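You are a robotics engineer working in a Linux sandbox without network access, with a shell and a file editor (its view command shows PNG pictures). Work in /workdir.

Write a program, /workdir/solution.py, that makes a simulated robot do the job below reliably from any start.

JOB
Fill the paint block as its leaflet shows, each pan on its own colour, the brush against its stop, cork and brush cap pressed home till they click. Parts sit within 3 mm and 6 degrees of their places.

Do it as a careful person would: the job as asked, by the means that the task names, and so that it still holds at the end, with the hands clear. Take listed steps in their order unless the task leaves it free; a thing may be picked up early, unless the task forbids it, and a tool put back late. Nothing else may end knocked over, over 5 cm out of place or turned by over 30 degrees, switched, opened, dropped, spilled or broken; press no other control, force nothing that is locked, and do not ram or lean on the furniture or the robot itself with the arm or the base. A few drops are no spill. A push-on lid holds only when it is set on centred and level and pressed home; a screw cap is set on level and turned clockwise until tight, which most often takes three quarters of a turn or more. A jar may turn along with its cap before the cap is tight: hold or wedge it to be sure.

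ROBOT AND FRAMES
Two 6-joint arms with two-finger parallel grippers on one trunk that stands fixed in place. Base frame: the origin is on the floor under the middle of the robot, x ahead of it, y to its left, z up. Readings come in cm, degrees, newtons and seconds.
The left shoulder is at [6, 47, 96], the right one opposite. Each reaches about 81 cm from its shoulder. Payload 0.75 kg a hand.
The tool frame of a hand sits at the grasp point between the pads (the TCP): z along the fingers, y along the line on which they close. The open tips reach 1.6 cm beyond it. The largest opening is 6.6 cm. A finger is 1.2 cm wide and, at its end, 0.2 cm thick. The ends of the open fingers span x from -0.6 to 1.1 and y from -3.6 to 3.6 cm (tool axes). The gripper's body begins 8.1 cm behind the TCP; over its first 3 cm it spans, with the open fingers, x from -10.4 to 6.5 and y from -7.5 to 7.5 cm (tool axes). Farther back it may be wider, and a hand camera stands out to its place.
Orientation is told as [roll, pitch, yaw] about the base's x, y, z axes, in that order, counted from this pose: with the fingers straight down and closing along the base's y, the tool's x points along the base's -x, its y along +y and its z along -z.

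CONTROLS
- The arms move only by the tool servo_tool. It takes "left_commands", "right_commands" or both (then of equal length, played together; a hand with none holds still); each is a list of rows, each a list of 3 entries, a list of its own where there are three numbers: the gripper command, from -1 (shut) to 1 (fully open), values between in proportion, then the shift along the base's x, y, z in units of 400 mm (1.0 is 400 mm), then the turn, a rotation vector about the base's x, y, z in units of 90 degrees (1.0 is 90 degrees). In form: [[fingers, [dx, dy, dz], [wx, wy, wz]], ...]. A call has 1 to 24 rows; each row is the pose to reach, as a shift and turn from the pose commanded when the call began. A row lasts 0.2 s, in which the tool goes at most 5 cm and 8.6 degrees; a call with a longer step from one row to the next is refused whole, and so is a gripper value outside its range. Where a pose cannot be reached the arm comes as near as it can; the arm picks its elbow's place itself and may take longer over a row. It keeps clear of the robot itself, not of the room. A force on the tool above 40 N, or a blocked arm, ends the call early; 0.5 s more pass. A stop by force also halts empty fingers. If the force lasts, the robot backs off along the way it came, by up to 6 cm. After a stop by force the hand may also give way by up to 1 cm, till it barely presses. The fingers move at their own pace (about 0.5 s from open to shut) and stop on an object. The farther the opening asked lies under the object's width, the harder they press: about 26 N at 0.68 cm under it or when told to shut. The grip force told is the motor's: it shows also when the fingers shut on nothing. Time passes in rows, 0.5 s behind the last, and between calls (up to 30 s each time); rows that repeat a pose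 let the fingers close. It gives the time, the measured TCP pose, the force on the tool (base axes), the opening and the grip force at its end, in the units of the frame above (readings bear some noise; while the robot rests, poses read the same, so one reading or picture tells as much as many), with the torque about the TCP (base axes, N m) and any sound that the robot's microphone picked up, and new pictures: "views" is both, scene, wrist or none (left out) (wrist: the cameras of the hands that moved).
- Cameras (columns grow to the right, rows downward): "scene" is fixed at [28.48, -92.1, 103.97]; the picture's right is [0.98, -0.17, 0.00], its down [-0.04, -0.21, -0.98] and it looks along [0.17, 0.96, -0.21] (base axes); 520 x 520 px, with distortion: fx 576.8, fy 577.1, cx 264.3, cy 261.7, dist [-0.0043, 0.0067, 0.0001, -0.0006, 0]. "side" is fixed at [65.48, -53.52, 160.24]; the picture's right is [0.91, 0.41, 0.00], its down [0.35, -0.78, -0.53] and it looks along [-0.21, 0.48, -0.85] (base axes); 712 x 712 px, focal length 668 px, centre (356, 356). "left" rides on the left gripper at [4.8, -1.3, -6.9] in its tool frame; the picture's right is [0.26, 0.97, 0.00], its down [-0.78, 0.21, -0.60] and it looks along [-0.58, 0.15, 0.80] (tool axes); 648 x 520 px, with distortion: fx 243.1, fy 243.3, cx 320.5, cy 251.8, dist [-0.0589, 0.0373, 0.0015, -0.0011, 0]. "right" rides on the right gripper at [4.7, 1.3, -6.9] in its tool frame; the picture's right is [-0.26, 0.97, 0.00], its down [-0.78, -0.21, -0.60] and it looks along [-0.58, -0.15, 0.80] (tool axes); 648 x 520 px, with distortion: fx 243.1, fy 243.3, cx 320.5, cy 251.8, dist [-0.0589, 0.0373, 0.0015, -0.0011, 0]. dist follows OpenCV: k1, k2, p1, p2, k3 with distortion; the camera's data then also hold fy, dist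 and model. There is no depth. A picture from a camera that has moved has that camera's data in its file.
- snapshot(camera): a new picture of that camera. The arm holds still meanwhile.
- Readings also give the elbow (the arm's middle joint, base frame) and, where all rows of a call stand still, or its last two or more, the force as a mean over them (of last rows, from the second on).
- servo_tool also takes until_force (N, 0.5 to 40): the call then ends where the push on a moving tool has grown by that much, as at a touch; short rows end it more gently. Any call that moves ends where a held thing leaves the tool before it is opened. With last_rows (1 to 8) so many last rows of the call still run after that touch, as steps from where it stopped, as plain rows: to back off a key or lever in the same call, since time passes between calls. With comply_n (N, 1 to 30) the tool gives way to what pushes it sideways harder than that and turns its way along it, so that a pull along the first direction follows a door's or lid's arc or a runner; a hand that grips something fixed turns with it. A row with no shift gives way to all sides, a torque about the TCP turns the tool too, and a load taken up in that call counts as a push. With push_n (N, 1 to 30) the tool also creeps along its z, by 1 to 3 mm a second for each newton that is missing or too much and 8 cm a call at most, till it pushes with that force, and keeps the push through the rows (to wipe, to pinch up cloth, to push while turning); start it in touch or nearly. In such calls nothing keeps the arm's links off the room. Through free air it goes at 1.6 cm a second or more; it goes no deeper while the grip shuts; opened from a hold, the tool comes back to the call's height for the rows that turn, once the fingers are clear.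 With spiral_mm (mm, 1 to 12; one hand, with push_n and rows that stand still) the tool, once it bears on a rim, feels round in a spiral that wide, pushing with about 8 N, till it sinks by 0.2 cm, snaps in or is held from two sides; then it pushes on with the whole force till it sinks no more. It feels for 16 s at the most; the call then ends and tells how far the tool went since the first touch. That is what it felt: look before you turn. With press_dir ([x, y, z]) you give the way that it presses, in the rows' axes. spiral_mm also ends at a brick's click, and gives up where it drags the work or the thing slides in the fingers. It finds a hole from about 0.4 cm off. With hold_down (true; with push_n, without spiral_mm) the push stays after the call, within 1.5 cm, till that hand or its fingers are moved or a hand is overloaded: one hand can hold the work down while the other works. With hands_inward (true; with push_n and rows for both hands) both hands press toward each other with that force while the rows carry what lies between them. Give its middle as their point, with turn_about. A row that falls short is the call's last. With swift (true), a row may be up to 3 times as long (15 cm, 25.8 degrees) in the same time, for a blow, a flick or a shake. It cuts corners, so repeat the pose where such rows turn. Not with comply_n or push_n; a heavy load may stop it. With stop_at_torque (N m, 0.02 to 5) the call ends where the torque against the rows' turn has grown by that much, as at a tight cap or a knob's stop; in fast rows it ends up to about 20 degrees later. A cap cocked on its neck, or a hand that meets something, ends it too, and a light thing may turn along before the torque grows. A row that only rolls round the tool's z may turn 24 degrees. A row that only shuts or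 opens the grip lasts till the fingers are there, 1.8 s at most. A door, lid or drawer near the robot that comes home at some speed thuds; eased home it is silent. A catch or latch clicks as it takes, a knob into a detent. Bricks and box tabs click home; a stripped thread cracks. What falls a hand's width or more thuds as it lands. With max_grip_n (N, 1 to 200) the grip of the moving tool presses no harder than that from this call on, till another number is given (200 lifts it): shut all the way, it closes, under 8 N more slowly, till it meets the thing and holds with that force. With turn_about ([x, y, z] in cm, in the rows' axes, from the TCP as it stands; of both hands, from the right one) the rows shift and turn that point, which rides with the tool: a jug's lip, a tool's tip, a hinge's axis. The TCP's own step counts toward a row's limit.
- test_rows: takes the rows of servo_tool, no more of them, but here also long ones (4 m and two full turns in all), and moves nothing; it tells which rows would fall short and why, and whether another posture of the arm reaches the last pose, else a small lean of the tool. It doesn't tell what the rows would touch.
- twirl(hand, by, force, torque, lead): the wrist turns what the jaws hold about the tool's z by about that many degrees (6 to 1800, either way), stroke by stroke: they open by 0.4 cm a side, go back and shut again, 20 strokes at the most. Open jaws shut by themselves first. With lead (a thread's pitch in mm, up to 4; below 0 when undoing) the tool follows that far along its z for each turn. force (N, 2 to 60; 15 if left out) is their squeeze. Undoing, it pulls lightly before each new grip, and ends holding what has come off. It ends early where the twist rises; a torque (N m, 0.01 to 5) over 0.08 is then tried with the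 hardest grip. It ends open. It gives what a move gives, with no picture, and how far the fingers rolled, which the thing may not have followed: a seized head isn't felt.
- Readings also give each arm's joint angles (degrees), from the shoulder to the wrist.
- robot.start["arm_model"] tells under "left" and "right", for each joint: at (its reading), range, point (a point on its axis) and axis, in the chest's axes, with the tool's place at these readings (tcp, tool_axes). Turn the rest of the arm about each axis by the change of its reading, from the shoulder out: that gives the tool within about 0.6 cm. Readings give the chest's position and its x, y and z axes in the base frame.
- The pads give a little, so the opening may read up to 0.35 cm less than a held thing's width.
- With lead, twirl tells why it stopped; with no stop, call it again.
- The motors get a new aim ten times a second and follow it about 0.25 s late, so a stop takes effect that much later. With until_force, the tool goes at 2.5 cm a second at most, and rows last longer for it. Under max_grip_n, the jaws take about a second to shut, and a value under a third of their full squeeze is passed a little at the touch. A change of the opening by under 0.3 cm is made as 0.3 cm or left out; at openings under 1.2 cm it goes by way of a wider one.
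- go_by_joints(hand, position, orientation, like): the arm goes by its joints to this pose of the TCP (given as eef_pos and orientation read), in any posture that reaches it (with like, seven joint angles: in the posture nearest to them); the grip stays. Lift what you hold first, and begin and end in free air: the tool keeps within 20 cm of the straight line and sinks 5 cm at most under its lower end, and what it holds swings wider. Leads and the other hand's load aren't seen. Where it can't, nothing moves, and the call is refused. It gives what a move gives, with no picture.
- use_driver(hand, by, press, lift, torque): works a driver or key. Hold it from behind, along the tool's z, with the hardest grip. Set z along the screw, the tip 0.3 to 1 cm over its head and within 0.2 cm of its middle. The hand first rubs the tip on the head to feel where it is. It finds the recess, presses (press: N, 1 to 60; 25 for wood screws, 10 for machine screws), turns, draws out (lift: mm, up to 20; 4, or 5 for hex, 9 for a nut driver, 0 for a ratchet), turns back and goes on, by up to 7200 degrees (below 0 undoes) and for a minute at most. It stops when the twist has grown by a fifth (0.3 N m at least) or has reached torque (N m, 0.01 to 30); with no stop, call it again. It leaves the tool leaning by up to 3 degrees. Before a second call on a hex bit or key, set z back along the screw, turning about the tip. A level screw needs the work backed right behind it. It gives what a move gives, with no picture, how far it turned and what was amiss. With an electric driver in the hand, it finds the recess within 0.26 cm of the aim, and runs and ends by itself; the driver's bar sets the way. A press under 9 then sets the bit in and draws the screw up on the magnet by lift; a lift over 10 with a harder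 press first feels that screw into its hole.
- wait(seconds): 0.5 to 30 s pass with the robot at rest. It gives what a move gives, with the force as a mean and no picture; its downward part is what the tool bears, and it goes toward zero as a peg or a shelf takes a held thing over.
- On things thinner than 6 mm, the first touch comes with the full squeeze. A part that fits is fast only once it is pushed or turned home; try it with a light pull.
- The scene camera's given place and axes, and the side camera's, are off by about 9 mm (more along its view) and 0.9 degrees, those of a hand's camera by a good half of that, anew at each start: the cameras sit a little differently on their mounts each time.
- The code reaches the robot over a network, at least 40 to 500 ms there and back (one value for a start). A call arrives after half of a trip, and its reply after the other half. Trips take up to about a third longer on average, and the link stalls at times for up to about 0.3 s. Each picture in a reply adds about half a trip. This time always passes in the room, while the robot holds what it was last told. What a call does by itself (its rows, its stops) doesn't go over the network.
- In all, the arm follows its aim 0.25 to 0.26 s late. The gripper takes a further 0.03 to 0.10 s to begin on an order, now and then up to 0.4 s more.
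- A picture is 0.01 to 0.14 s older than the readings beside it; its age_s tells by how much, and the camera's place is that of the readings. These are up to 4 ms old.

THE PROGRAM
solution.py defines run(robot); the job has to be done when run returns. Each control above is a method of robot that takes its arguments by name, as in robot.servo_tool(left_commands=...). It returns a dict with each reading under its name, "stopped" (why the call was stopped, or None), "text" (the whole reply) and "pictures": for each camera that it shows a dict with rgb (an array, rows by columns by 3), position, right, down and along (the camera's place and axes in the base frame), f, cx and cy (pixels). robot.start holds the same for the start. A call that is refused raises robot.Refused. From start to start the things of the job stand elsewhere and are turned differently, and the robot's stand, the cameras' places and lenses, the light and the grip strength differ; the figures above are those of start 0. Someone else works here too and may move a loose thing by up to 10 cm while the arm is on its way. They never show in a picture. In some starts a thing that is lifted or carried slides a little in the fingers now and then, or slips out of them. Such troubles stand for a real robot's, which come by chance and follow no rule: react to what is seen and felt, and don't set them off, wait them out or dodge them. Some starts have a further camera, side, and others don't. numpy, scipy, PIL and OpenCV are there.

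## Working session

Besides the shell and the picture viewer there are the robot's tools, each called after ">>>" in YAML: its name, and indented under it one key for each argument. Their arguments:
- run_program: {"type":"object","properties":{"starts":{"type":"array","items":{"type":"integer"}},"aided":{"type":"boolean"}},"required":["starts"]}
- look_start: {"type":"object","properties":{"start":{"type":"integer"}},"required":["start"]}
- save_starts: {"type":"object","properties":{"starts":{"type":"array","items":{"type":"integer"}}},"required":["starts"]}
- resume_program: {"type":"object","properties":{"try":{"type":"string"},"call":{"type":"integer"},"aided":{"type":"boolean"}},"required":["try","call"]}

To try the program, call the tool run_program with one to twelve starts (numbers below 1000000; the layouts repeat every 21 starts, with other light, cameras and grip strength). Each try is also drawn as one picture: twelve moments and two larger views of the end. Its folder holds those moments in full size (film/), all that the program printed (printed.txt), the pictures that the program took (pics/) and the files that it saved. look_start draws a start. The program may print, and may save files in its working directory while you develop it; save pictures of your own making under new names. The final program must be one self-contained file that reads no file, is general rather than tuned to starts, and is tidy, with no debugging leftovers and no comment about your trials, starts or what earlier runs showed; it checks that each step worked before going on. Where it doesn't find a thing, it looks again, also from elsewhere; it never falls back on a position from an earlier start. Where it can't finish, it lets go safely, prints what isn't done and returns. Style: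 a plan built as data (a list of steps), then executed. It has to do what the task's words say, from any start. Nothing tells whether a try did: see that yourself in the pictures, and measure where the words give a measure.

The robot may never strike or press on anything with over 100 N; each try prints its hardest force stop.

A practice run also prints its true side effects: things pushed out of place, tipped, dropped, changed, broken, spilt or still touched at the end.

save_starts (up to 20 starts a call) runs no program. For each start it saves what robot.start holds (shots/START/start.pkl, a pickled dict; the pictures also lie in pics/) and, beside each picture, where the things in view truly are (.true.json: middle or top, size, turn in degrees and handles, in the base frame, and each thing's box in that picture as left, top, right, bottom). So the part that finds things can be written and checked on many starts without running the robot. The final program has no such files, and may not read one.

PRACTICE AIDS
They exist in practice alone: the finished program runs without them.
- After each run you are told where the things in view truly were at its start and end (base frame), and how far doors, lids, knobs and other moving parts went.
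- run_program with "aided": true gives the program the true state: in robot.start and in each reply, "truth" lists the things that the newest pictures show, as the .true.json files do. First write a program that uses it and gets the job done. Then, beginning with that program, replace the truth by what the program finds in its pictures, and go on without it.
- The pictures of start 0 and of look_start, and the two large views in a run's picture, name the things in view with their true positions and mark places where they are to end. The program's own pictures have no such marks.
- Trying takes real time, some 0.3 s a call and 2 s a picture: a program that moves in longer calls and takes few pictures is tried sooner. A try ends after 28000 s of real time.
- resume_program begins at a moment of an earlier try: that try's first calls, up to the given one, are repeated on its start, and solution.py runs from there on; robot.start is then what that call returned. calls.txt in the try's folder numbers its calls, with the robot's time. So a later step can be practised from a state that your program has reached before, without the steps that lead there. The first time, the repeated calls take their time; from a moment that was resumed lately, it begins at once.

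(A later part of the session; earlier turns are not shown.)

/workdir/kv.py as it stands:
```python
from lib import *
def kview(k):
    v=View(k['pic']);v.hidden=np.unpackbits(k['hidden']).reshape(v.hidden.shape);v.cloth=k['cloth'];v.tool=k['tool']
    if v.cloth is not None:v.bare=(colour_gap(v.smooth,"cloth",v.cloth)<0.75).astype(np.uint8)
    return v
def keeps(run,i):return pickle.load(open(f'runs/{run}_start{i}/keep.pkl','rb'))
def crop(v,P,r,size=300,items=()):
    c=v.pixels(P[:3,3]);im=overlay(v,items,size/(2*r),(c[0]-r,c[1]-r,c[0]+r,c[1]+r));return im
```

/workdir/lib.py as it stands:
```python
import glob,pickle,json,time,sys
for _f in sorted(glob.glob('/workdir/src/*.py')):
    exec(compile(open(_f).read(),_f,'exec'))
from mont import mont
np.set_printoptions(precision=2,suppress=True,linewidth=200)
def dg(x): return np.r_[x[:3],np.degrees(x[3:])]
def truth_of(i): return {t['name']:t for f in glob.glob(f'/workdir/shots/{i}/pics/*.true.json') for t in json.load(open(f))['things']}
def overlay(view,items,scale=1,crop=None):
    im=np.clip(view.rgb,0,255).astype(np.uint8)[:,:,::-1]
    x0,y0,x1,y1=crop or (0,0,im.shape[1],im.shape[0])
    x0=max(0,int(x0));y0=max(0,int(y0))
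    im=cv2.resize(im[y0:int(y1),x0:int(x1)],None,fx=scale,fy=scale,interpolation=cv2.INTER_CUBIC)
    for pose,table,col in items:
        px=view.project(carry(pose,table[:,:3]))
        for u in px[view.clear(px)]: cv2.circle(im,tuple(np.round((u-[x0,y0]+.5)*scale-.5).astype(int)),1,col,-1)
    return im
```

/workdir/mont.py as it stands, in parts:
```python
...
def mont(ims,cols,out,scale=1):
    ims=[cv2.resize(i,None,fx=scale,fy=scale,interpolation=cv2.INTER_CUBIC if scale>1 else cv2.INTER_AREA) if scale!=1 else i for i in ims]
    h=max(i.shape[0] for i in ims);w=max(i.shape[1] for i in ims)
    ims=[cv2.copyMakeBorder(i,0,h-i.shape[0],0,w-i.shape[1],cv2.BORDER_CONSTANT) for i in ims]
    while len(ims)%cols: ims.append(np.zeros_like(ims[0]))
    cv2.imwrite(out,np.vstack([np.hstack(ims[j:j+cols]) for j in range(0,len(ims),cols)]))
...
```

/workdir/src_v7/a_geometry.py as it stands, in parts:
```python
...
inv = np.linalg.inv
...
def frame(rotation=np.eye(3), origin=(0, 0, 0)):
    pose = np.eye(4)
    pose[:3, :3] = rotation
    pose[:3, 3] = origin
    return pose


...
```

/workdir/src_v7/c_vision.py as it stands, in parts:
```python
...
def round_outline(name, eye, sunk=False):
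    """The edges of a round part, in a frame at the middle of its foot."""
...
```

```bash
cd /workdir; grep -n "block right\|refused\|FOUND\|TROUBLE\|==" runs/040_start154/dev.txt | cut -c1-170 | head -150
```

```text
1:[0] == look over the table t 1
18:[10]    block right 0.31/0.48 117 [-2.58  1.91  0.46  3.19  0.91  4.37]
19:[10]    block right 0.24/0.45 141 [-1.62  0.3   0.42  1.06 -0.17  4.57]
20:[10]    block right 0.33/0.56 97 [-2.27  2.   -0.42 -0.86  0.59  3.63]
21:[10]    block right 0.36/0.52 157 [ 5.35  0.64 -1.31  7.76 -6.15  0.15]
22:[10]    block right 0.50/0.63 86 [-0.19  0.63  1.19  4.35  6.56  4.7 ]
23:[10]    block right 0.14/0.25 99 [-2.39  1.78  0.73  2.64  0.67  8.  ]
24:[10]    block right 0.46/0.51 111 [-2.42 -0.83  2.79  4.16  6.21  4.41]
25:[10]    block right 0.30/0.38 141 [-0.26 -2.46  1.33 -2.28  0.41 -5.33]
26:[10]    block right 0.35/0.37 407 [ 0.07  0.15 -0.2   0.64  0.82 -0.11]
27:[10]    block right 0.49/0.51 373 [-1.57 -0.24 -0.15  0.57  1.55 -0.24]
28:[10]    block right 0.97/0.99 390 [ 0.07  0.16 -0.21  0.44  0.99 -0.15]
29:[10]    block right 0.36/0.42 374 [-0.31  1.78 -0.34  1.03  5.58  0.36]
30:[10]    block right 0.40/0.44 393 [ 0.45 -0.12 -0.3   0.35  1.09 -0.11]
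31:[10]    block right 0.36/0.51 388 [-3.69 -0.66  2.01 -0.76  5.44 -2.11]
32:[10]    block right 0.95/0.97 392 [ 0.46 -0.1  -0.33  0.19  1.06 -0.03]
33:[10]    block right 0.40/0.58 378 [-0.37  1.5  -0.03  1.3   5.76  1.32]
34:[18]    update refused [ 58.83  -8.18 -88.53]
35:[18] TROUBLE the block has moved ['act', 'look_over', 'learn_from']
36:[18] == make safe t 10
37:[19] == look over the table t 10
54:[28]    block right 0.32/0.45 110 [-2.29  1.83  0.38  1.45  0.12  5.02]
55:[28]    block right 0.29/0.44 131 [-1.92  0.05  0.52 -1.99 -1.7   4.72]
56:[28]    block right 0.39/0.56 104 [-2.77  0.24  1.52 10.49  4.43  4.41]
57:[28]    block right 0.39/0.54 151 [ 7.49  1.14 -2.03  9.3  -7.36  1.19]
58:[28]    block right 0.25/0.33 236 [ 2.99 -0.83 -1.02 -1.04 -3.26 -9.24]
59:[28]    block right 0.49/0.54 180 [-1.86  0.64  0.28  0.79  1.26 -0.14]
60:[28]    block right 0.98/0.99 165 [-0.3   0.99  0.3   0.89  0.96 -0.32]
61:[28]    block right 0.38/0.46 142 [-1.05 -0.64 -0.05  0.64  2.96  0.81]
62:[28]    block right 0.36/0.39 415 [ 0.5  -0.12 -0.23  0.61  0.85 -0.17]
63:[28]    block right 0.48/0.50 371 [-1.12 -0.51 -0.2   0.68  1.63 -0.3 ]
64:[28]    block right 0.98/0.99 411 [ 0.5  -0.12 -0.26  0.52  0.98 -0.2 ]
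65:[28]    block right 0.39/0.46 396 [-0.1   1.63 -0.1   1.32  6.59  0.79]
66:[28]    block right 0.39/0.46 388 [ 0.38 -0.4  -0.23  0.26  0.89 -0.15]
67:[28]    block right 0.35/0.48 384 [-3.3  -0.06  1.8  -2.46  4.97 -4.53]
68:[28]    block right 0.95/0.97 400 [ 0.39 -0.39 -0.29  0.1   0.95 -0.25]
69:[28]    block right 0.32/0.41 415 [-2.7   1.16  1.18  0.63  3.73  0.31]
71:[37] == draw the block near t 35
74:[39]    block right 0.95/0.98 326 [-0.02 -0.    0.    0.1  -0.1   0.05]
77:[43]    block right 1.00/1.00 27 [-0.08 -0.   -0.1  -0.66 -0.63 -0.77]
79:[46]    block right 1.00/1.00 51 [-0.09 -0.02 -0.04 -0.21 -0.9  -0.72]
94:[57]    block right 0.97/0.97 31 [ 0.    0.04  0.   -0.48 -0.15 -0.4 ]
97:[61]    block right 1.00/1.00 20 [-0.01  0.04 -0.01 -0.04  0.36  0.31]
99:[64]    block right 1.00/1.00 34 [-0.    0.05  0.02 -0.11  0.59  0.5 ]
114:[75]    block right 0.96/1.00 326 [-0.01  0.01  0.02  0.04 -0.02 -0.19]
116:[82]    block right 0.98/1.00 325 [-0.05  0.02 -0.01  0.01 -0.01  0.  ]
119:[83]    block right 0.96/1.00 304 [-0.    0.01  0.01 -0.04  0.02 -0.07]
121:[90]    block right 0.97/1.00 317 [-0.03 -0.03  0.02 -0.06 -0.01  0.03]
123:[90] == seat the red pan t 40
135:[101] == seat the orange pan t 41
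147:[111] == seat the yellow pan t 41
159:[121] == seat the blue pan t 42
171:[131] == seat the purple pan t 42
183:[141] == seat the pink pan t 43
195:[151] == seat the black pan t 44
207:[161] == seat the brown pan t 44
219:[171] == seat the green pan t 45
231:[181] == seat the dish t 45
233:[183]    block right 0.00/0.00 0 [-1.01  0.99  0.   -0.    0.    0.  ]
236:[188]    block right 0.81/0.94 175 [ 0.02  0.04 -0.01  0.1  -0.01  0.07]
240:[193]    block right 0.74/0.93 216 [-0.02  0.02  0.01  0.06  0.02 -0.03]
243:[193] == seat the pot t 46
245:[194]    block right 0.00/0.00 0 [-1.01  0.99  0.   -0.    0.   -0.  ]
248:[199]    block right 0.79/0.93 61 [-0.03 -0.01  0.06 -0.3   0.43  0.05]
252:[204]    block right 0.82/0.97 98 [ 0.01 -0.02  0.03 -0.13  0.06  0.04]
255:[204] == cork the pot t 47
257:[205]    block right 0.00/0.00 0 [-1.01  0.99  0.   -0.    0.   -0.  ]
260:[209]    block right 0.86/0.96 90 [ 0.01 -0.02  0.05 -0.45  0.67  0.15]
264:[214]    block right 0.87/0.99 113 [ 0.01  0.01  0.04 -0.35  0.13  0.02]
271:[222]    block right 0.91/0.97 137 [-0.02 -0.02  0.03 -0.45 -0.06 -0.14]
276:[229]    block right 0.87/0.96 141 [ 0.01  0.03  0.05 -0.41 -0.1   0.  ]
279:[229] TROUBLE the cork doesn't click home ['act', 'cork']
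280:[229] == make safe t 48
281:[231]    block right 0.72/0.95 298 [ 0.04 -0.01 -0.   -0.28 -0.1   0.09]
282:[231]    FOUND BLOCK [46.41  1.26 -1.56]
283:[231] == look over the table t 48
285:[231] == draw the block near t 48
286:[231] == seat the red pan t 48
287:[231] == seat the orange pan t 48
288:[231] == seat the yellow pan t 48
289:[231] == seat the blue pan t 48
290:[231] == seat the purple pan t 48
291:[231] == seat the pink pan t 48
292:[231] == seat the black pan t 48
293:[231] == seat the brown pan t 48
294:[231] == seat the green pan t 48
295:[231] == seat the dish t 48
296:[231] == seat the pot t 48
297:[231] == cork the pot t 48
300:[239]    block right 0.85/0.95 148 [-0.04 -0.01  0.05 -0.35 -0.18 -0.17]
305:[246]    block right 0.85/0.97 149 [-0.03 -0.01  0.01 -0.4  -0.11  0.04]
308:[246] TROUBLE the cork doesn't click home ['act', 'cork']
309:[246] == make safe t 49
310:[248]    block right 0.73/0.95 299 [ 0.06  0.03  0.01 -0.22 -0.08  0.09]
311:[248]    FOUND BLOCK [46.41  1.28 -1.56]
312:[248] == look over the table t 49
314:[248] == draw the block near t 49
315:[248] == seat the red pan t 49
316:[248] == seat the orange pan t 49
317:[248] == seat the yellow pan t 49
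318:[248] == seat the blue pan t 49
319:[248] == seat the purple pan t 49
320:[248] == seat the pink pan t 49
321:[248] == seat the black pan t 49
322:[248] == seat the brown pan t 49
323:[248] == seat the green pan t 49
324:[248] == seat the dish t 49
325:[248] == seat the pot t 49
326:[248] == cork the pot t 49
329:[255]    block right 0.86/0.97 145 [-0.05 -0.03  0.02 -0.31 -0.18 -0.2 ]
334:[262]    block right 0.84/0.97 145 [-0.01  0.03  0.05 -0.35 -0.12  0.05]
337:[262] TROUBLE the cork doesn't click home ['act', 'cork']
338:[262] == make safe t 49
339:[264]    block right 0.73/0.95 299 [ 0.03  0.01  0.   -0.19 -0.05  0.07]
340:[264]    FOUND BLOCK [46.39  1.29 -1.56]
341:[264] == look over the table again t 50
346:[274] == look over the table t 55
348:[274] == draw the block near t 55
349:[274] == seat the red pan t 55
350:[274] == seat the orange pan t 55
351:[274] == seat the yellow pan t 55
352:[274] == seat the blue pan t 55
353:[274] == seat the purple pan t 55
354:[274] == seat the pink pan t 55
355:[274] == seat the black pan t 55
356:[274] == seat the brown pan t 55
357:[274] == seat the green pan t 55
358:[274] == seat the dish t 55
359:[274] == seat the pot t 55
360:[274] == cork the pot t 55
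363:[282]    block right 0.86/0.97 136 [-0.02 -0.04  0.04 -0.31 -0.08 -0.06]
368:[289]    block right 0.86/0.97 147 [-0.01  0.03  0.01 -0.28 -0.16 -0.05]
371:[289] TROUBLE the cork doesn't click home ['act', 'cork']
372:[289] == make safe t 55
373:[291]    block right 0.71/0.96 298 [ 0.06  0.03  0.01 -0.25 -0.1   0.09]
374:[291]    FOUND BLOCK [46.43  1.31 -1.56]
375:[291] == look over the table t 56
377:[291] == draw the block near t 56
378:[291] == seat the red pan t 56
379:[291] == seat the orange pan t 56
380:[291] == seat the yellow pan t 56
381:[291] == seat the blue pan t 56
382:[291] == seat the purple pan t 56
383:[291] == seat the pink pan t 56
384:[291] == seat the black pan t 56
385:[291] == seat the brown pan t 56
386:[291] == seat the green pan t 56
387:[291] == seat the dish t 56
388:[291] == seat the pot t 56
389:[291] == cork the pot t 56
```

```bash
cd /workdir && grep -n "def fit_block" -A32 src/f_finding.py; grep -n "def search_block" -A30 src/f_finding.py
```

```text
27:def fit_block(view, block, filled=(), mask=None, slack=1.0):
28-    """The block's outline fitted to a picture, looked for within `slack` cm of where it is thought to be."""
29-    def outline(eye):
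30-        return block_outline(eye, filled)
31-
32-    expected = inv(view.pose) @ block
33-    table, rough = outline(inv(expected)[:3, 3]), slack > 1.5
34-    poses = np.vstack([swept(expected @ flat(0, 0, 0, yaw), expected[:3, :2], [slack] * 2, [slack / 7] * 2)
35-                       for yaw in np.radians([-8, -4, 0, 4, 8] if rough else [0])])
36-    start = best_of(view, poses, table, mask, 2.5 if rough else 1.5)
37-    return Fit(view, outline, start, spread_of(np.eye(3), [2] * 3, [5] * 3),
38-               [12, 10, 8, 6, 4, 3, 2, 2] if rough else [5, 4, 3, 2, 2], mask=mask)
39-
40-
41-def search_block(views, filled=()):
42-    """The picture and the fit that show the block best, or None."""
43-    found = []
44-    for view in views:
45-        place = spot_block(view)
46-        for quarter in range(4):
47-            fit = fit_block(view, block_at(place + (0, 0, quarter * np.pi / 2)), filled, slack=2.0)
48-            if fit.loose_share > 0.85 and fit.sought > 180 and tilt(view.pose @ fit.pose) < 0.25:
49-                found.append((fit.sought * fit.share ** 4, view, fit))
50-    return max(found, key=lambda entry: entry[0])[1:] if found else None
51-
52-
53-def place_of(pose):
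54-    return np.array([pose[0, 3], pose[1, 3], heading(pose[:3, 0])])
55-
56-
57-def table_colours(view):
58-    picture, seen = view.from_above(BENCH_LOW, BENCH_HIGH - (20, 0), TABLE, 0.5)
59-    return picture[seen & (picture[..., 2] > 70)]
41:def search_block(views, filled=()):
42-    """The picture and the fit that show the block best, or None."""
43-    found = []
44-    for view in views:
45-        place = spot_block(view)
46-        for quarter in range(4):
47-            fit = fit_block(view, block_at(place + (0, 0, quarter * np.pi / 2)), filled, slack=2.0)
48-            if fit.loose_share > 0.85 and fit.sought > 180 and tilt(view.pose @ fit.pose) < 0.25:
49-                found.append((fit.sought * fit.share ** 4, view, fit))
50-    return max(found, key=lambda entry: entry[0])[1:] if found else None
51-
52-
53-def place_of(pose):
54-    return np.array([pose[0, 3], pose[1, 3], heading(pose[:3, 0])])
55-
56-
57-def table_colours(view):
58-    picture, seen = view.from_above(BENCH_LOW, BENCH_HIGH - (20, 0), TABLE, 0.5)
59-    return picture[seen & (picture[..., 2] > 70)]
60-
61-
62-def commonest_colour(views):
63-    """The cloth's colour in one camera's pictures of the table, which tells that camera's cast."""
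64-    colours = np.vstack([table_colours(view) for view in views])[::20]
65-    return colours[(norm(hue(colours)[:, None] - hue(colours), axis=-1) < 0.04).sum(1).argmax()]
66-
67-
68-def cloth_colour(view, usual):
69-    """The cloth's colour in a picture, which tells its exposure; `usual` if too little of it shows."""
70-    colours = table_colours(view)
71-    like = norm(hue(colours) - hue(usual), axis=1) < 0.06
```

```bash
cd /workdir && f=runs/040_start154/dev.txt; sed -n '2,17p;38,53p;70p' $f | cut -c1-130; echo ...; sed -n '255,279p' $f | cut -c1-200; echo ...; sed -n '389,470p' $f | grep -v "== seat\|== draw\|== look over" | cut -c1-200
```

```text
[10]    block left 0.16/0.26 342 [-0.75  1.6  -1.11  4.7  -5.5   1.57]
[10]    block left 0.20/0.30 406 [ 1.66 -0.12 -0.88  6.01 -0.43  0.81]
[10]    block left 0.16/0.26 341 [ 1.75 -1.12 -0.9   0.96  3.32  0.94]
[10]    block left 0.14/0.23 383 [-1.74 -1.35  0.21  1.98  1.84  6.53]
[10]    block left 0.36/0.44 75 [ 0.06 -2.52  0.13  0.35 -0.34  1.13]
[10]    block left 0.26/0.33 131 [  2.77  -2.55  -0.92  -0.32  -0.16 -19.18]
[10]    block left 0.26/0.45 130 [ 1.61 -3.76 -0.31 -3.27 -6.13  3.75]
[10]    block left 0.26/0.36 112 [ 1.23 -1.53  0.69 -4.34  4.42 -2.43]
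[10]    block left 0.32/0.40 305 [-1.36 -0.28 -0.01  0.26 -5.32  2.66]
[10]    block left 0.54/0.56 317 [-1.47 -0.79 -0.09 -0.98  2.17  1.25]
[10]    block left 0.97/0.99 369 [ 0.08 -0.31 -0.1  -1.24  1.84  1.3 ]
[10]    block left 0.41/0.54 345 [-0.69  1.51  0.12 -1.7   6.93  0.5 ]
[10]    block left 0.69/0.72 140 [ 0.47 -0.19 -0.11 -1.72  1.72 -4.78]
[10]    block left 0.61/0.66 119 [ 2.28  1.68 -0.08 -1.45  0.68 -4.57]
[10]    block left 0.91/0.93 138 [ 0.49 -0.2  -0.14 -1.87  1.67 -4.79]
[10]    block left 0.48/0.53 150 [ 4.12  1.47 -1.68 -0.19 -3.65 -3.78]
[28]    block left 0.17/0.25 325 [-0.09  2.2  -0.97  4.43 -3.47 -4.47]
[28]    block left 0.18/0.31 405 [ 1.66 -0.14 -0.96  6.04  0.18  0.65]
[28]    block left 0.16/0.26 340 [ 1.58 -1.43 -0.65  0.17  5.21  0.95]
[28]    block left 0.12/0.23 384 [ -0.6    0.44  -0.93   1.76  -2.23 -10.52]
[28]    block left 0.33/0.46 130 [ 1.56  1.93  1.15 -7.08  0.89 -4.94]
[28]    block left 0.20/0.33 115 [  1.3   -1.46  -1.01   4.17  -2.23 -20.55]
[28]    block left 0.26/0.35 132 [ 0.3  -2.46  0.82 -4.52 -0.82  2.09]
[28]    block left 0.25/0.39 106 [-2.38  1.97  1.    1.12 -4.05 -5.04]
[28]    block left 0.44/0.50 191 [-0.42 -0.61 -0.23  1.56 -3.56 -1.86]
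[28]    block left 0.69/0.71 207 [-1.37 -1.17  0.05 -1.43  2.15 -5.05]
[28]    block left 0.97/0.99 272 [ 0.16 -0.67  0.06 -1.3   1.75 -4.78]
[28]    block left 0.45/0.56 244 [-0.39  1.    0.03 -3.33  6.58 -7.33]
[28]    block left 0.45/0.52 119 [-2.06  1.04  2.33  1.97  6.27 -1.78]
[28]    block left 0.50/0.57 86 [ 1.73  0.9   0.62 -1.62 -0.82 -4.84]
[28]    block left 0.99/1.00 75 [ 0.24 -1.17 -0.05 -1.9   1.39 -5.08]
[28]    block left 0.45/0.47 100 [ 1.06  1.66  1.87 -1.58 -2.93 -4.97]
[37] block [ 57.29 -14.44 -88.46] front 36.25 {'red': [38.8, 7.7], 'orange': [64.6, 18.8], 'yellow': [54.2, 14.7], 'blue': [65.3, 
...
[204] == cork the pot t 47
[204] pick cork right at [ 53.74 -41.79  73.97] lean 15 swerve 0
[205]    block right 0.00/0.00 0 [-1.01  0.99  0.   -0.    0.   -0.  ]
[205]    sight cork 0.98 0.95 [ 53.86 -41.85  73.92] [ 0.13 -0.06 -0.05  0.02 -0.01  0.  ]
[208]    picked True 3.85 [ 0.08  0.   -0.01  0.01  0.16  0.31]
[209]    block right 0.86/0.96 90 [ 0.01 -0.02  0.05 -0.45  0.67  0.15]
[209]    feel cork 0.83 [-0.07  0.01 -0.    0.39  0.51 -0.01]
[210]    guide swerve 0 [-0.05 -0.06  1.37] F[2 1 1]
[212]    guide swerve 0 [ 0.33 -0.13  0.96] F[-3 -4  4] | [ 0.41 -0.1   0.86] F[7 6 2]
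[214]    block right 0.87/0.99 113 [ 0.01  0.01  0.04 -0.35  0.13  0.02]
[214]    seated? cork 0.84 0.82 [-0.1  -0.12  0.15 -0.56  0.9  -0.  ]
[214]    inspect cork [ 0.11 -0.1   0.15 -0.91 -0.55 -0.  ]
[218]    press [('right', array([-0., -0., -6.]), array([51.29, -5.49, 80.49]), [4.9, 4.3, 4.5])]
[219]    note ['heard: snap'] None
[219]    press [('right', array([ -0.,  -0., -11.]), array([51.21, -5.6 , 80.42]), [5.3, 5.4, 10.1])]
[220]    press [('right', array([0., 0., 0.]), array([51.22, -5.58, 80.47]), [-0.1, -0.6, -0.9])]
[222]    block right 0.91/0.97 137 [-0.02 -0.02  0.03 -0.45 -0.06 -0.14]
[222]    seated? cork 0.75 0.73 [-0.15 -0.07  0.    1.3   5.08 -0.03]
[222]    inspect cork [ 0.07 -0.15 -0.   -5.06  1.35 -0.  ]
[226]    press [('right', array([-0., -0., -6.]), array([50.99, -5.58, 80.45]), [-6.0, -4.1, 3.2])]
[227]    press [('right', array([0., 0., 0.]), array([51.06, -5.51, 80.5 ]), [4.3, 3.3, -0.2])]
[229]    block right 0.87/0.96 141 [ 0.01  0.03  0.05 -0.41 -0.1   0.  ]
[229]    seated? cork 0.76 0.74 [-0.14 -0.11 -0.   -0.1   5.19 -0.03]
[229]    inspect cork [ 0.11 -0.15 -0.   -5.19 -0.05  0.  ]
[229] TROUBLE the cork doesn't click home ['act', 'cork']
...
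[291] == cork the pot t 56
[295]    press [('right', array([-0., -0., -6.]), array([50.91, -5.38, 80.41]), [4.4, 4.5, 6.3])]
[296]    press [('right', array([0., 0., 0.]), array([50.88, -5.42, 80.46]), [2.2, 1.3, -1.5])]
[298]    block right 0.86/0.96 145 [-0.09 -0.04  0.01 -0.3  -0.11 -0.14]
[298]    seated? cork 0.89 0.88 [-0.02 -0.06 -0.02  0.16  1.1  -0.  ]
[298]    inspect cork [ 0.06 -0.02 -0.02 -1.1   0.17 -0.  ]
[298] == lay the brush against its stop t 56
[298] pick brush right at [ 41.15 -26.    75.32] lean 20 swerve -105
[299]    block right 0.57/0.79 164 [ 0.14 -1.11  0.23 -0.99  0.93  0.49]
[299]    sight brush 0.93 0.57 [ 41.15 -25.98  75.26] [ 0.    0.02 -0.07  0.55  0.17 -0.07]
[302]    picked True 1.14 [-0.06  0.   -0.07 -0.03 -0.08 -0.06]
[303]    block right 0.64/0.89 91 [-0.05  0.05 -0.02  0.01 -0.15 -0.07]
[303]    feel brush 0.70 [ 0.02  0.01  0.05 -0.    0.34 -0.18]
[308]    guide swerve -145 [ 0.54 -0.02  0.12] F[-3 -5  3] | [-0.05  0.1   0.07] F[-5 -7  2] | [-0.07  0.12  0.07] F[-6 -8  5]
[309]    press [('right', array([0., 0., 0.]), array([39.74,  2.17, 75.87]), [1.0, 0.9, -1.2])]
[311]    block right 0.77/0.96 135 [-0.02  0.05 -0.03  0.1  -0.14 -0.15]
[311]    seated? brush 0.77 0.54 [ 0.09  0.02  0.15  0.13  0.   -0.16]
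[311]    inspect brush [-0.02  0.09  0.15 -0.    0.13 -0.17]
[311] == lead the cap over the bristles t 57
[313]    block right 0.00/0.00 0 [-1.01  0.99  0.   -0.    0.   -0.  ]
[313]    sight cap 1.00 0.96 [ 52.33 -28.93  74.68] [-0.22  0.07  0.03 -0.08 -0.26 -2.58]
[313]    mouth True [10.04  1.15  0.  ] [255.   235.33 140.52] [ 52.33 -28.93  74.68] -10.088358175239772
[313] pick cap right at [ 52.33 -28.93  74.68] lean 0 swerve -31
[314]    block right 0.00/0.00 0 [-1.01  0.99 -0.   -0.   -0.   -0.  ]
[314]    sight cap 1.00 1.00 [ 52.52 -28.95  74.68] [ 0.19 -0.02 -0.   -0.2  -1.25  0.38]
[317]    picked True 1.2 [ 0.01  0.   -0.1  -0.02  0.07 -0.11]
[319]    block right 0.76/0.79 38 [ 0.07 -0.13  0.02 -1.48 -2.1  -0.03]
[319]    feel cap 0.90 [ 0.06 -0.01 -0.09  0.   -0.48  0.18]
[321]    block right 0.81/0.98 167 [ 0.1   0.01  0.01 -0.24  0.31  0.22]
[321]    block right 0.32/0.43 260 [-0.01 -0.26 -0.05  1.05  0.47  1.38]
[321]    block right 0.30/0.37 274 [-1.69 -0.5  -0.2  -0.07  0.16  0.17]
[321]    block right 0.58/0.76 268 [-0.09 -0.16 -0.01 -0.17  0.15  0.7 ]
[321]    block right 0.29/0.39 280 [-0.64  1.62 -0.46  2.42  6.22  1.57]
[322]    block right 0.75/0.99 150 [ 0.1   0.02  0.   -0.02  0.07  0.09]
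[322]    block right 0.24/0.33 289 [ 1.51  0.1  -0.82 -4.61 13.56 -1.37]
[322]    block right 0.22/0.30 301 [-1.86 -1.03  0.27 -0.84  1.38  0.1 ]
[322]    block right 0.54/0.72 269 [-0.07 -0.16  0.01 -0.05  0.19  0.73]
[322]    block right 0.22/0.34 308 [-0.5   1.38  0.06  0.29  0.04 -1.21]
[323]    block right 0.55/0.66 189 [-0.19 -0.27 -0.11  3.48 -0.16  0.1 ]
[323]    block right 0.32/0.36 326 [ 0.38  0.48  0.14 -2.41 -0.24 -5.31]
[323]    block right 0.24/0.34 282 [ 1.4  -1.72 -0.77  0.17  1.71 -5.92]
[323]    block right 0.59/0.76 298 [-1.04  0.33  0.01 -0.55  0.19 -5.3 ]
[323]    block right 0.41/0.54 258 [-1.36  2.1  -0.49  3.45  1.4  -4.67]
[328]    block left 0.43/0.50 167 [ 0.29  0.13 -1.21  7.61 -7.51  6.42]
[328]    block left 0.46/0.51 135 [ 0.04  0.17  0.23 -0.39  1.02  0.02]
[328]    block left 0.55/0.60 110 [ 2.89 -3.15 -1.87  6.66 -6.84  6.35]
[328]    block left 0.51/0.59 111 [-0.79 -0.22  1.03 -0.57  1.06 -0.16]
[328]    block left 0.44/0.51 178 [ 2.71 -2.98 -1.92  8.06 -8.46  7.94]
[328]    block left 0.37/0.55 71 [-2.52 -0.31 -0.4  -2.7   1.42 -0.48]
[328]    block left 0.21/0.39 153 [-2.28  2.35  0.63 -1.2  -0.07  3.38]
[328]    block left 0.39/0.51 166 [-2.47  5.45  1.08 -0.21  0.94 10.81]
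[328]    block left 0.29/0.47 103 [  1.23  -0.04   0.1   -5.87   0.12 -10.18]
[328]    block left 0.46/0.47 135 [-0.39  0.21 -0.07  0.67  1.14 -4.76]
[328]    block left 0.42/0.44 149 [-2.32  2.23 -0.42 -0.84 -2.   -6.04]
[328]    block left 0.75/0.87 167 [-0.57  0.27 -0.09 -0.11 -0.67 -5.3 ]
[328]    block left 0.59/0.61 107 [-2.55  1.53  0.97  1.72  4.15 -3.74]
[328]    block left 0.50/0.53 309 [-0.06 -0.27 -0.01 -0.02 -0.14  0.71]
[328]    block left 0.35/0.42 298 [ 1.74  1.64 -0.41  0.84  1.31  1.04]
[328]    block left 0.71/0.97 320 [-0.06 -0.27 -0.01 -0.04 -0.06  0.69]
[328]    block left 0.35/0.41 315 [ 1.53  1.32  0.77 -0.44 -0.19  0.65]
[328]    FOUND BLOCK [46.44  1.23 -1.56]
[331]    block right 0.72/0.79 39 [-0.04 -0.03  0.04 -1.41 -2.09 -0.13]
[331]    feel cap 0.87 [ 0.04  0.01 -0.12 -0.   -0.45 -0.54]
[333]    block right 0.76/0.98 169 [-0.04  0.09  0.   -0.17  0.28  0.11]
[333]    block right 0.34/0.39 264 [-0.09 -0.12  0.15 -1.72  1.33  0.81]
[333]    block right 0.31/0.38 276 [-1.73 -0.53 -0.14 -0.7   0.41  0.4 ]
[333]    block right 0.57/0.76 266 [-0.11 -0.17 -0.01 -0.1   0.09  0.7 ]
[333]    block right 0.31/0.40 283 [-0.7   1.5  -0.32  1.38  6.77  1.02]
[334]    block right 0.73/0.98 150 [-0.03  0.11  0.01  0.02  0.03 -0.02]
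[334]    block right 0.25/0.34 289 [ 1.49  0.13 -0.84 -4.09 13.86 -1.38]
[334]    block right 0.22/0.29 300 [-1.91 -0.97  0.15 -0.19  0.35  0.41]
[334]    block right 0.54/0.70 271 [-0.08 -0.17  0.01 -0.01  0.21  0.68]
[334]    block right 0.23/0.36 306 [-0.53  1.41  0.05  0.25  0.2  -0.82]
[335]    block right 0.55/0.63 188 [-0.32 -0.16 -0.11  3.59 -0.06 -0.04]
[335]    block right 0.23/0.30 333 [ 0.46  0.71  0.66 -4.63  6.58 -7.07]
[335]    block right 0.27/0.34 286 [ 1.56 -1.75 -0.73  1.59  2.64 -6.1 ]
[335]    block right 0.61/0.77 298 [-1.06  0.33  0.02 -0.43  0.27 -5.24]
[335]    block right 0.40/0.52 250 [-1.4   2.07 -0.3   2.71  0.44 -5.14]
[340]    block left 0.43/0.52 177 [ 0.86 -0.23 -2.04  8.64 -8.75  7.59]
[340]    block left 0.30/0.36 143 [ 1.49 -1.83 -1.44 -3.6  -0.61 -3.27]
[340]    block left 0.57/0.64 107 [ 2.85 -3.07 -1.94  7.65 -7.64  7.13]
[340]    block left 0.56/0.65 108 [-0.9  -0.13  1.33 -1.54  2.19 -1.04]
```

```bash
cd /workdir && cat > t64.py <<'E'
import re,glob,numpy as np,collections
# block share / sought in views that precede a 'feel NAME' line
S=collections.defaultdict(list)
for f in sorted(glob.glob('runs/0[23][0-9]_start*/dev.txt')+glob.glob('runs/040_start*/dev.txt')):
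    if f[5:8] not in('024','025','026','029','037','040'):continue
    L=open(f).read().split('\n');seen=set()
    for a,b,c in zip(L,L[1:],L[2:]):
        m=re.match(r'\[\d+\]\s+block (\w+) ([\d.]+)/([\d.]+) (\d+)',a);n=re.match(r'\[\d+\]\s+feel (\w+)',b)
        if m and n and int(m[4])>0:
            S[n[1]].append((int(m[4]),float(m[3]),f[5:-8]))
for k,v in S.items():
    v=sorted(v);print(k,len(v),'pct',np.percentile([x[0] for x in v],[2,10,50,90]),'lowest',v[:7],'| low share',sorted((x[1],x[0],x[2]) for x in v)[:4])
E
python t64.py; sed -n '/^def is_home/,/^$/p;/^def fit_seated/,/^def /p;/^def fit_part/,/^def /p' src/*.py
```

```text
dish 83 pct [ 21.28  67.2  196.   223.  ] lowest [(10, 0.9, '025_start88'), (20, 1.0, '040_start154'), (22, 0.5, '025_start90'), (27, 1.0, '024_start78'), (28, 1.0, '026_start99'), (35, 0.89, '037_start141'), (61, 1.0, '025_start93')] | low share [(0.5, 22, '025_start90'), (0.86, 210, '024_start78'), (0.86, 216, '029_start106'), (0.86, 231, '040_start157')]
red 85 pct [ 19.72  41.4  166.   220.4 ] lowest [(15, 0.8, '026_start98'), (17, 0.88, '037_start140'), (21, 1.0, '025_start84'), (22, 0.64, '025_start93'), (26, 1.0, '026_start105'), (27, 0.74, '024_start77'), (29, 1.0, '026_start102')] | low share [(0.59, 41, '024_start81'), (0.64, 22, '025_start93'), (0.74, 27, '024_start77'), (0.8, 15, '026_start98')]
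orange 59 pct [141.4 158.8 183.  209. ] lowest [(136, 0.96, '026_start102'), (139, 0.99, '026_start100'), (154, 0.98, '026_start103'), (155, 0.96, '026_start104'), (157, 0.98, '037_start141'), (158, 0.96, '024_start82'), (159, 0.97, '026_start101')] | low share [(0.92, 185, '037_start137'), (0.96, 136, '026_start102'), (0.96, 155, '026_start104'), (0.96, 158, '024_start82')]
yellow 64 pct [103.04 113.3  143.5  179.5 ] lowest [(43, 0.95, '037_start136'), (102, 0.99, '026_start102'), (106, 0.9, '037_start136'), (109, 0.84, '037_start136'), (111, 0.95, '025_start83'), (113, 0.86, '037_start136'), (113, 0.98, '025_start93')] | low share [(0.84, 109, '037_start136'), (0.86, 113, '037_start136'), (0.88, 142, '037_start136'), (0.89, 147, '026_start97')]
blue 67 pct [ 73.36 184.   215.   254.4 ] lowest [(35, 0.29, '026_start94'), (42, 1.0, '037_start136'), (140, 0.98, '029_start115'), (173, 0.98, '026_start100'), (176, 0.97, '025_start93'), (177, 0.98, '026_start97'), (181, 0.94, '026_start102')] | low share [(0.29, 35, '026_start94'), (0.92, 211, '025_start91'), (0.94, 181, '026_start102'), (0.94, 197, '029_start115')]
purple 61 pct [ 24.8 209.  233.  258. ] lowest [(14, 0.79, '024_start78'), (23, 0.96, '026_start99'), (32, 0.97, '037_start141'), (194, 1.0, '026_start100'), (203, 0.98, '026_start102'), (209, 0.96, '026_start103'), (209, 0.96, '026_start104')] | low share [(0.79, 14, '024_start78'), (0.94, 243, '025_start91'), (0.95, 212, '024_start82'), (0.95, 218, '025_start83')]
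black 59 pct [174.64 189.8  224.   254.  ] lowest [(166, 0.96, '029_start116'), (174, 0.94, '025_start93'), (178, 0.96, '024_start74'), (179, 0.92, '026_start97'), (184, 0.93, '026_start100'), (189, 0.95, '037_start139'), (190, 0.94, '037_start135')] | low share [(0.91, 217, '029_start114'), (0.92, 179, '026_start97'), (0.92, 200, '029_start110'), (0.92, 250, '029_start107')]
brown 71 pct [ 18.8  70.  217.  228. ] lowest [(14, 0.93, '026_start97'), (18, 0.83, '026_start94'), (20, 1.0, '024_start76'), (30, 0.97, '037_start139'), (32, 0.94, '024_start73'), (33, 0.97, '037_start136'), (39, 0.97, '040_start157')] | low share [(0.83, 18, '026_start94'), (0.92, 226, '029_start114'), (0.93, 14, '026_start97'), (0.93, 191, '025_start71')]
green 76 pct [ 12.5  41.  152.  164.5] lowest [(11, 0.0, '025_start71'), (11, 0.09, '025_start92'), (14, 0.5, '040_start157'), (26, 1.0, '026_start105'), (27, 0.96, '037_start134'), (34, 0.91, '029_start114'), (34, 0.94, '037_start132')] | low share [(0.0, 11, '025_start71'), (0.09, 11, '025_start92'), (0.5, 14, '040_start157'), (0.56, 45, '025_start87')]
cork 55 pct [104.88 134.6  163.   193.6 ] lowest [(90, 0.96, '040_start154'), (104, 0.9, '025_start93'), (115, 0.89, '024_start80'), (118, 0.92, '037_start140'), (122, 0.96, '025_start92'), (133, 0.98, '026_start102'), (137, 0.93, '026_start99')] | low share [(0.79, 160, '026_start98'), (0.84, 139, '024_start77'), (0.89, 115, '024_start80'), (0.89, 169, '029_start113')]
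brush 53 pct [102.24 123.   141.   159.  ] lowest [(91, 0.89, '040_start154'), (102, 0.87, '025_start93'), (108, 0.89, '024_start80'), (118, 0.86, '025_start91'), (121, 0.93, '029_start108'), (123, 0.85, '037_start134'), (123, 0.88, '037_start130')] | low share [(0.84, 127, '025_start83'), (0.85, 123, '037_start134'), (0.85, 138, '029_start113'), (0.86, 118, '025_start91')]
cap 63 pct [ 36.   38.   84.  104.6] lowest [(34, 0.74, '040_start154'), (36, 0.75, '040_start154'), (36, 0.78, '040_start154'), (37, 0.7, '040_start154'), (37, 0.78, '040_start154'), (37, 0.89, '040_start154'), (38, 0.76, '040_start154')] | low share [(0.7, 37, '040_start154'), (0.74, 34, '040_start154'), (0.75, 36, '040_start154'), (0.75, 44, '040_start154')]
pink 69 pct [ 47.28 135.   170.   195.2 ] lowest [(20, 0.15, '037_start133'), (30, 1.0, '026_start94'), (78, 0.82, '037_start141'), (92, 0.5, '029_start113'), (105, 0.7, '024_start78'), (110, 0.75, '026_start99'), (127, 0.22, '029_start115')] | low share [(0.15, 20, '037_start133'), (0.18, 142, '024_start73'), (0.22, 127, '029_start115'), (0.5, 92, '029_start113')]
capped 1 pct [172. 172. 172. 172.] lowest [(172, 0.83, '024_start73')] | low share [(0.83, 172, '024_start73')]
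pot 54 pct [ 21.12  65.8  123.   158.7 ] lowest [(18, 1.0, '037_start139'), (21, 0.9, '026_start97'), (23, 1.0, '024_start76'), (27, 1.0, '040_start154'), (44, 1.0, '029_start107'), (61, 0.93, '040_start154'), (77, 0.92, '026_start102')] | low share [(0.42, 109, '025_start87'), (0.76, 119, '037_start139'), (0.76, 131, '029_start113'), (0.79, 110, '037_start140')]
def fit_part(view, name, pose, shifts, turns, sweep, axes=None, outline=None):
    """A part fitted near `pose`. It may shift and turn along and about `axes` (its own if left out)."""
    outline = outline or (lambda eye: part_outline(name, eye))
    view = view.tints() if name in RODS else view
    expected = inv(view.pose) @ pose
    axes = expected[:3, :3] if axes is None else view.pose[:3, :3].T @ axes
    yaws = np.radians([-6, -3, 0, 3, 6]) if name in RODS and turns[2] > 3 else [0]
    steps = np.maximum(np.array(sweep) / 9, 0.1)
    poses = np.vstack([swept(expected @ flat(0, 0, 0, yaw), axes, sweep, steps) for yaw in yaws])
    start = best_of(view, poses, outline(inv(expected)[:3, 3]))
    fit = Fit(view, outline, expected, spread_of(axes, shifts, turns), [4, 3, 2, 2], start)
    fit.world = view.pose @ fit.pose
    return fit


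def strip(start, end):
def fit_seated(view, name, pose):
    """A part fitted as it sits on the block, perhaps aslant, with a merit from 0 to 1."""
    if name in RODS:
        fits = [fit_part(view, name, pose, [0.6, 0.4, 0.3], [0.01, 3, 4], [1.2 * k, 0.8 * k, 0]) for k in (0.25, 1)]
    else:
        fits = [fit_part(view, name, pose, [0.3] * 3, [10, 10, 0.01], [0.8 * k] * 3,
                         outline=lambda eye: round_outline(name, eye, sunk=True)) for k in (0.25, 1)]
    fit = max(fits, key=lambda fit: fit.share)
    fit.merit = fit.share * colour_merit(view, name, fit.world)
    return fit


def is_home(miss):
def is_home(miss):
    """Whether a round part sits in its place. Glare shrinks its image, so it may seem to lie too low."""
    return norm(miss[:2, 3]) < 0.3 and -0.55 < miss[2, 3] < 0.25 and tilt(miss) < np.radians(4)
```

View /workdir/runs/039_start157/film.png

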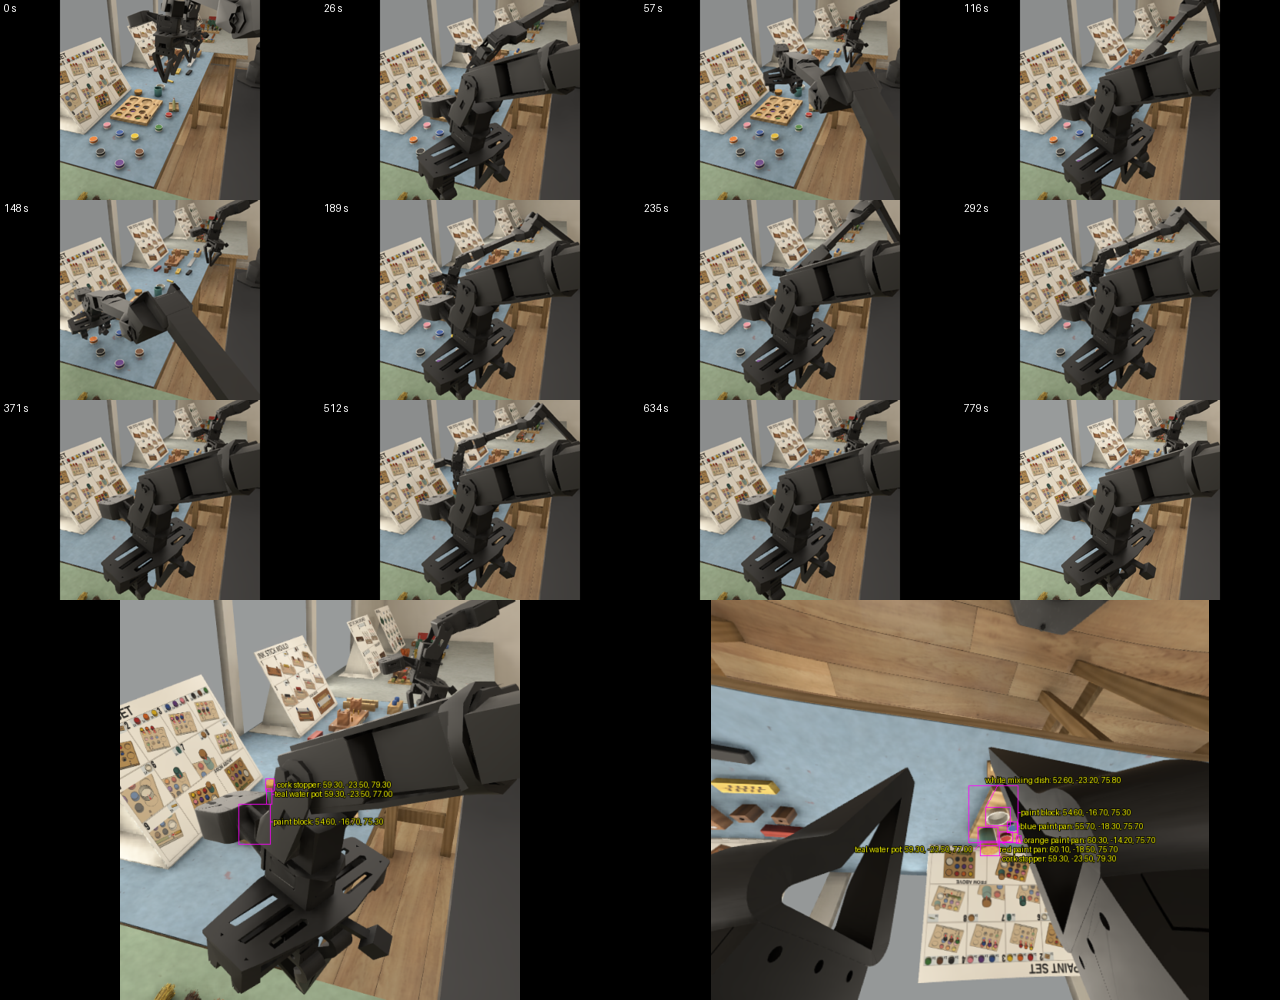

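```bash
cd /workdir && cat > t65.py <<'E'
from kv import *
K=[k for k in keeps('040',154) if k['tag']=='seated' and k['name']=='cork']
ims=[]
for k in K[:3]+K[-2:-1]:
    v=kview(k);P=k['pose'];F=k['fit']
    o=lambda X:round_outline('cork',inv(inv(v.pose)@X)[:3,3],True)
    c=P@frame(origin=(0,0,1.5))
    ims+= [crop(v,c,95,380),crop(v,c,95,380,[(inv(v.pose)@F,o(F),(0,0,255)),(inv(v.pose)@P,o(P),(0,255,0))])]
mont(ims,4,'my/m.png')
E
python t65.py; cat > t66.py <<'E'
import re,glob,numpy as np,collections
S=collections.defaultdict(list)
for f in sorted(glob.glob('runs/0*_start*/dev.txt')):
    if f[5:8] not in('024','025','026','029','037','040'):continue
    for a in open(f):
        m=re.match(r'\[\d+\]\s+inspect (\w+) \[(.*)\]',a)
        if m:
            x=np.array(m[2].split(),float);S[m[1] if m[1] in('cork','pot','dish','brush','capped') else 'pan'].append((round(np.hypot(x[3],x[4]),1),round(np.hypot(x[0],x[1]),2),x[2],f[5:-8]))
for k,v in S.items():
    print(k,len(v),'tilt',sorted(v)[::-1][:14],'\n   shift',sorted(v,key=lambda e:-e[1])[:5])
E
python t66.py | sed 's/np.float64//g'
```

```text
pan 642 tilt [((18.3), (0.32), (0.39), '029_start106'), ((17.0), (0.28), (0.34), '029_start107'), ((15.8), (0.24), (0.35), '029_start106'), ((13.4), (0.09), (0.19), '029_start108'), ((12.0), (0.15), (0.23), '029_start106'), ((4.3), (0.34), (0.59), '029_start106'), ((2.0), (0.11), (-0.27), '037_start136'), ((1.8), (0.11), (-0.22), '024_start78'), ((1.4), (0.14), (-0.22), '037_start136'), ((1.4), (0.1), (-0.17), '037_start136'), ((1.4), (0.07), (-0.15), '037_start134'), ((1.4), (0.01), (-0.07), '037_start134'), ((1.3), (0.06), (-0.1), '026_start99'), ((1.3), (0.03), (-0.18), '037_start136')] 
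   shift [((4.3), (0.34), (0.59), '029_start106'), ((18.3), (0.32), (0.39), '029_start106'), ((17.0), (0.28), (0.34), '029_start107'), ((15.8), (0.24), (0.35), '029_start106'), ((0.3), (0.16), (-0.07), '026_start105')]
dish 63 tilt [((4.5), (0.15), (0.14), '037_start133'), ((1.1), (0.08), (-0.09), '025_start71'), ((1.0), (0.11), (0.03), '037_start139'), ((0.9), (0.08), (-0.04), '025_start91'), ((0.8), (0.08), (-0.04), '037_start137'), ((0.8), (0.05), (-0.06), '026_start105'), ((0.8), (0.04), (-0.07), '024_start81'), ((0.8), (0.01), (-0.08), '029_start107'), ((0.7), (0.09), (-0.05), '029_start114'), ((0.7), (0.08), (-0.06), '029_start115'), ((0.7), (0.06), (-0.02), '026_start98'), ((0.7), (0.06), (-0.04), '037_start141'), ((0.7), (0.06), (-0.04), '029_start109'), ((0.7), (0.06), (-0.05), '037_start131')] 
   shift [((4.5), (0.15), (0.14), '037_start133'), ((0.4), (0.11), (0.0), '026_start99'), ((1.0), (0.11), (0.03), '037_start139'), ((0.5), (0.1), (-0.01), '040_start157'), ((0.3), (0.09), (-0.04), '024_start76')]
pot 60 tilt [((1.1), (0.05), (-0.15), '037_start140'), ((0.8), (0.1), (-0.01), '026_start105'), ((0.8), (0.06), (-0.14), '029_start106'), ((0.8), (0.06), (-0.18), '026_start98'), ((0.7), (0.06), (-0.19), '037_start138'), ((0.7), (0.05), (-0.12), '025_start89'), ((0.7), (0.04), (-0.23), '040_start157'), ((0.7), (0.03), (-0.05), '025_start84'), ((0.6), (0.09), (0.01), '037_start132'), ((0.6), (0.09), (-0.06), '037_start133'), ((0.6), (0.06), (-0.09), '037_start136'), ((0.6), (0.06), (-0.16), '026_start100'), ((0.6), (0.05), (-0.17), '024_start79'), ((0.6), (0.04), (-0.08), '029_start112')] 
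   shift [((0.2), (0.11), (-0.13), '025_start86'), ((0.8), (0.1), (-0.01), '026_start105'), ((0.5), (0.1), (-0.01), '029_start113'), ((0.5), (0.1), (-0.04), '029_start114'), ((0.6), (0.09), (0.01), '037_start132')]
cork 129 tilt [((9.8), (0.37), (0.37), '024_start82'), ((6.5), (0.22), (0.08), '040_start154'), ((6.3), (0.19), (0.08), '040_start154'), ((6.0), (0.17), (0.11), '040_start154'), ((6.0), (0.16), (-0.02), '040_start154'), ((6.0), (0.12), (-0.01), '040_start154'), ((5.2), (0.19), (-0.0), '040_start154'), ((5.2), (0.17), (-0.0), '040_start154'), ((4.5), (0.08), (-0.1), '040_start154'), ((4.4), (0.08), (-0.02), '040_start157'), ((2.2), (0.08), (-0.05), '037_start140'), ((2.2), (0.07), (-0.07), '037_start138'), ((2.1), (0.07), (0.12), '026_start101'), ((2.0), (0.09), (-0.06), '025_start91')] 
   shift [((9.8), (0.37), (0.37), '024_start82'), ((0.9), (0.22), (0.23), '029_start113'), ((6.5), (0.22), (0.08), '040_start154'), ((1.7), (0.19), (0.26), '037_start132'), ((5.2), (0.19), (-0.0), '040_start154')]
brush 63 tilt [((0.8), (0.15), (0.14), '025_start83'), ((0.8), (0.14), (0.01), '037_start135'), ((0.8), (0.12), (0.12), '037_start141'), ((0.7), (0.19), (0.04), '025_start85'), ((0.7), (0.13), (0.21), '037_start140'), ((0.7), (0.08), (0.26), '037_start138'), ((0.7), (0.03), (0.05), '026_start103'), ((0.6), (0.14), (0.15), '037_start133'), ((0.6), (0.14), (-0.04), '026_start101'), ((0.6), (0.13), (0.0), '024_start82'), ((0.6), (0.11), (-0.03), '026_start104'), ((0.6), (0.09), (0.08), '029_start108'), ((0.6), (0.08), (0.01), '037_start137'), ((0.6), (0.07), (0.22), '024_start78')] 
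   shift [((0.1), (0.32), (0.31), '025_start89'), ((0.5), (0.3), (0.27), '024_start79'), ((0.5), (0.2), (0.0), '025_start92'), ((0.2), (0.2), (0.04), '037_start132'), ((0.1), (0.2), (0.11), '037_start139')]
```

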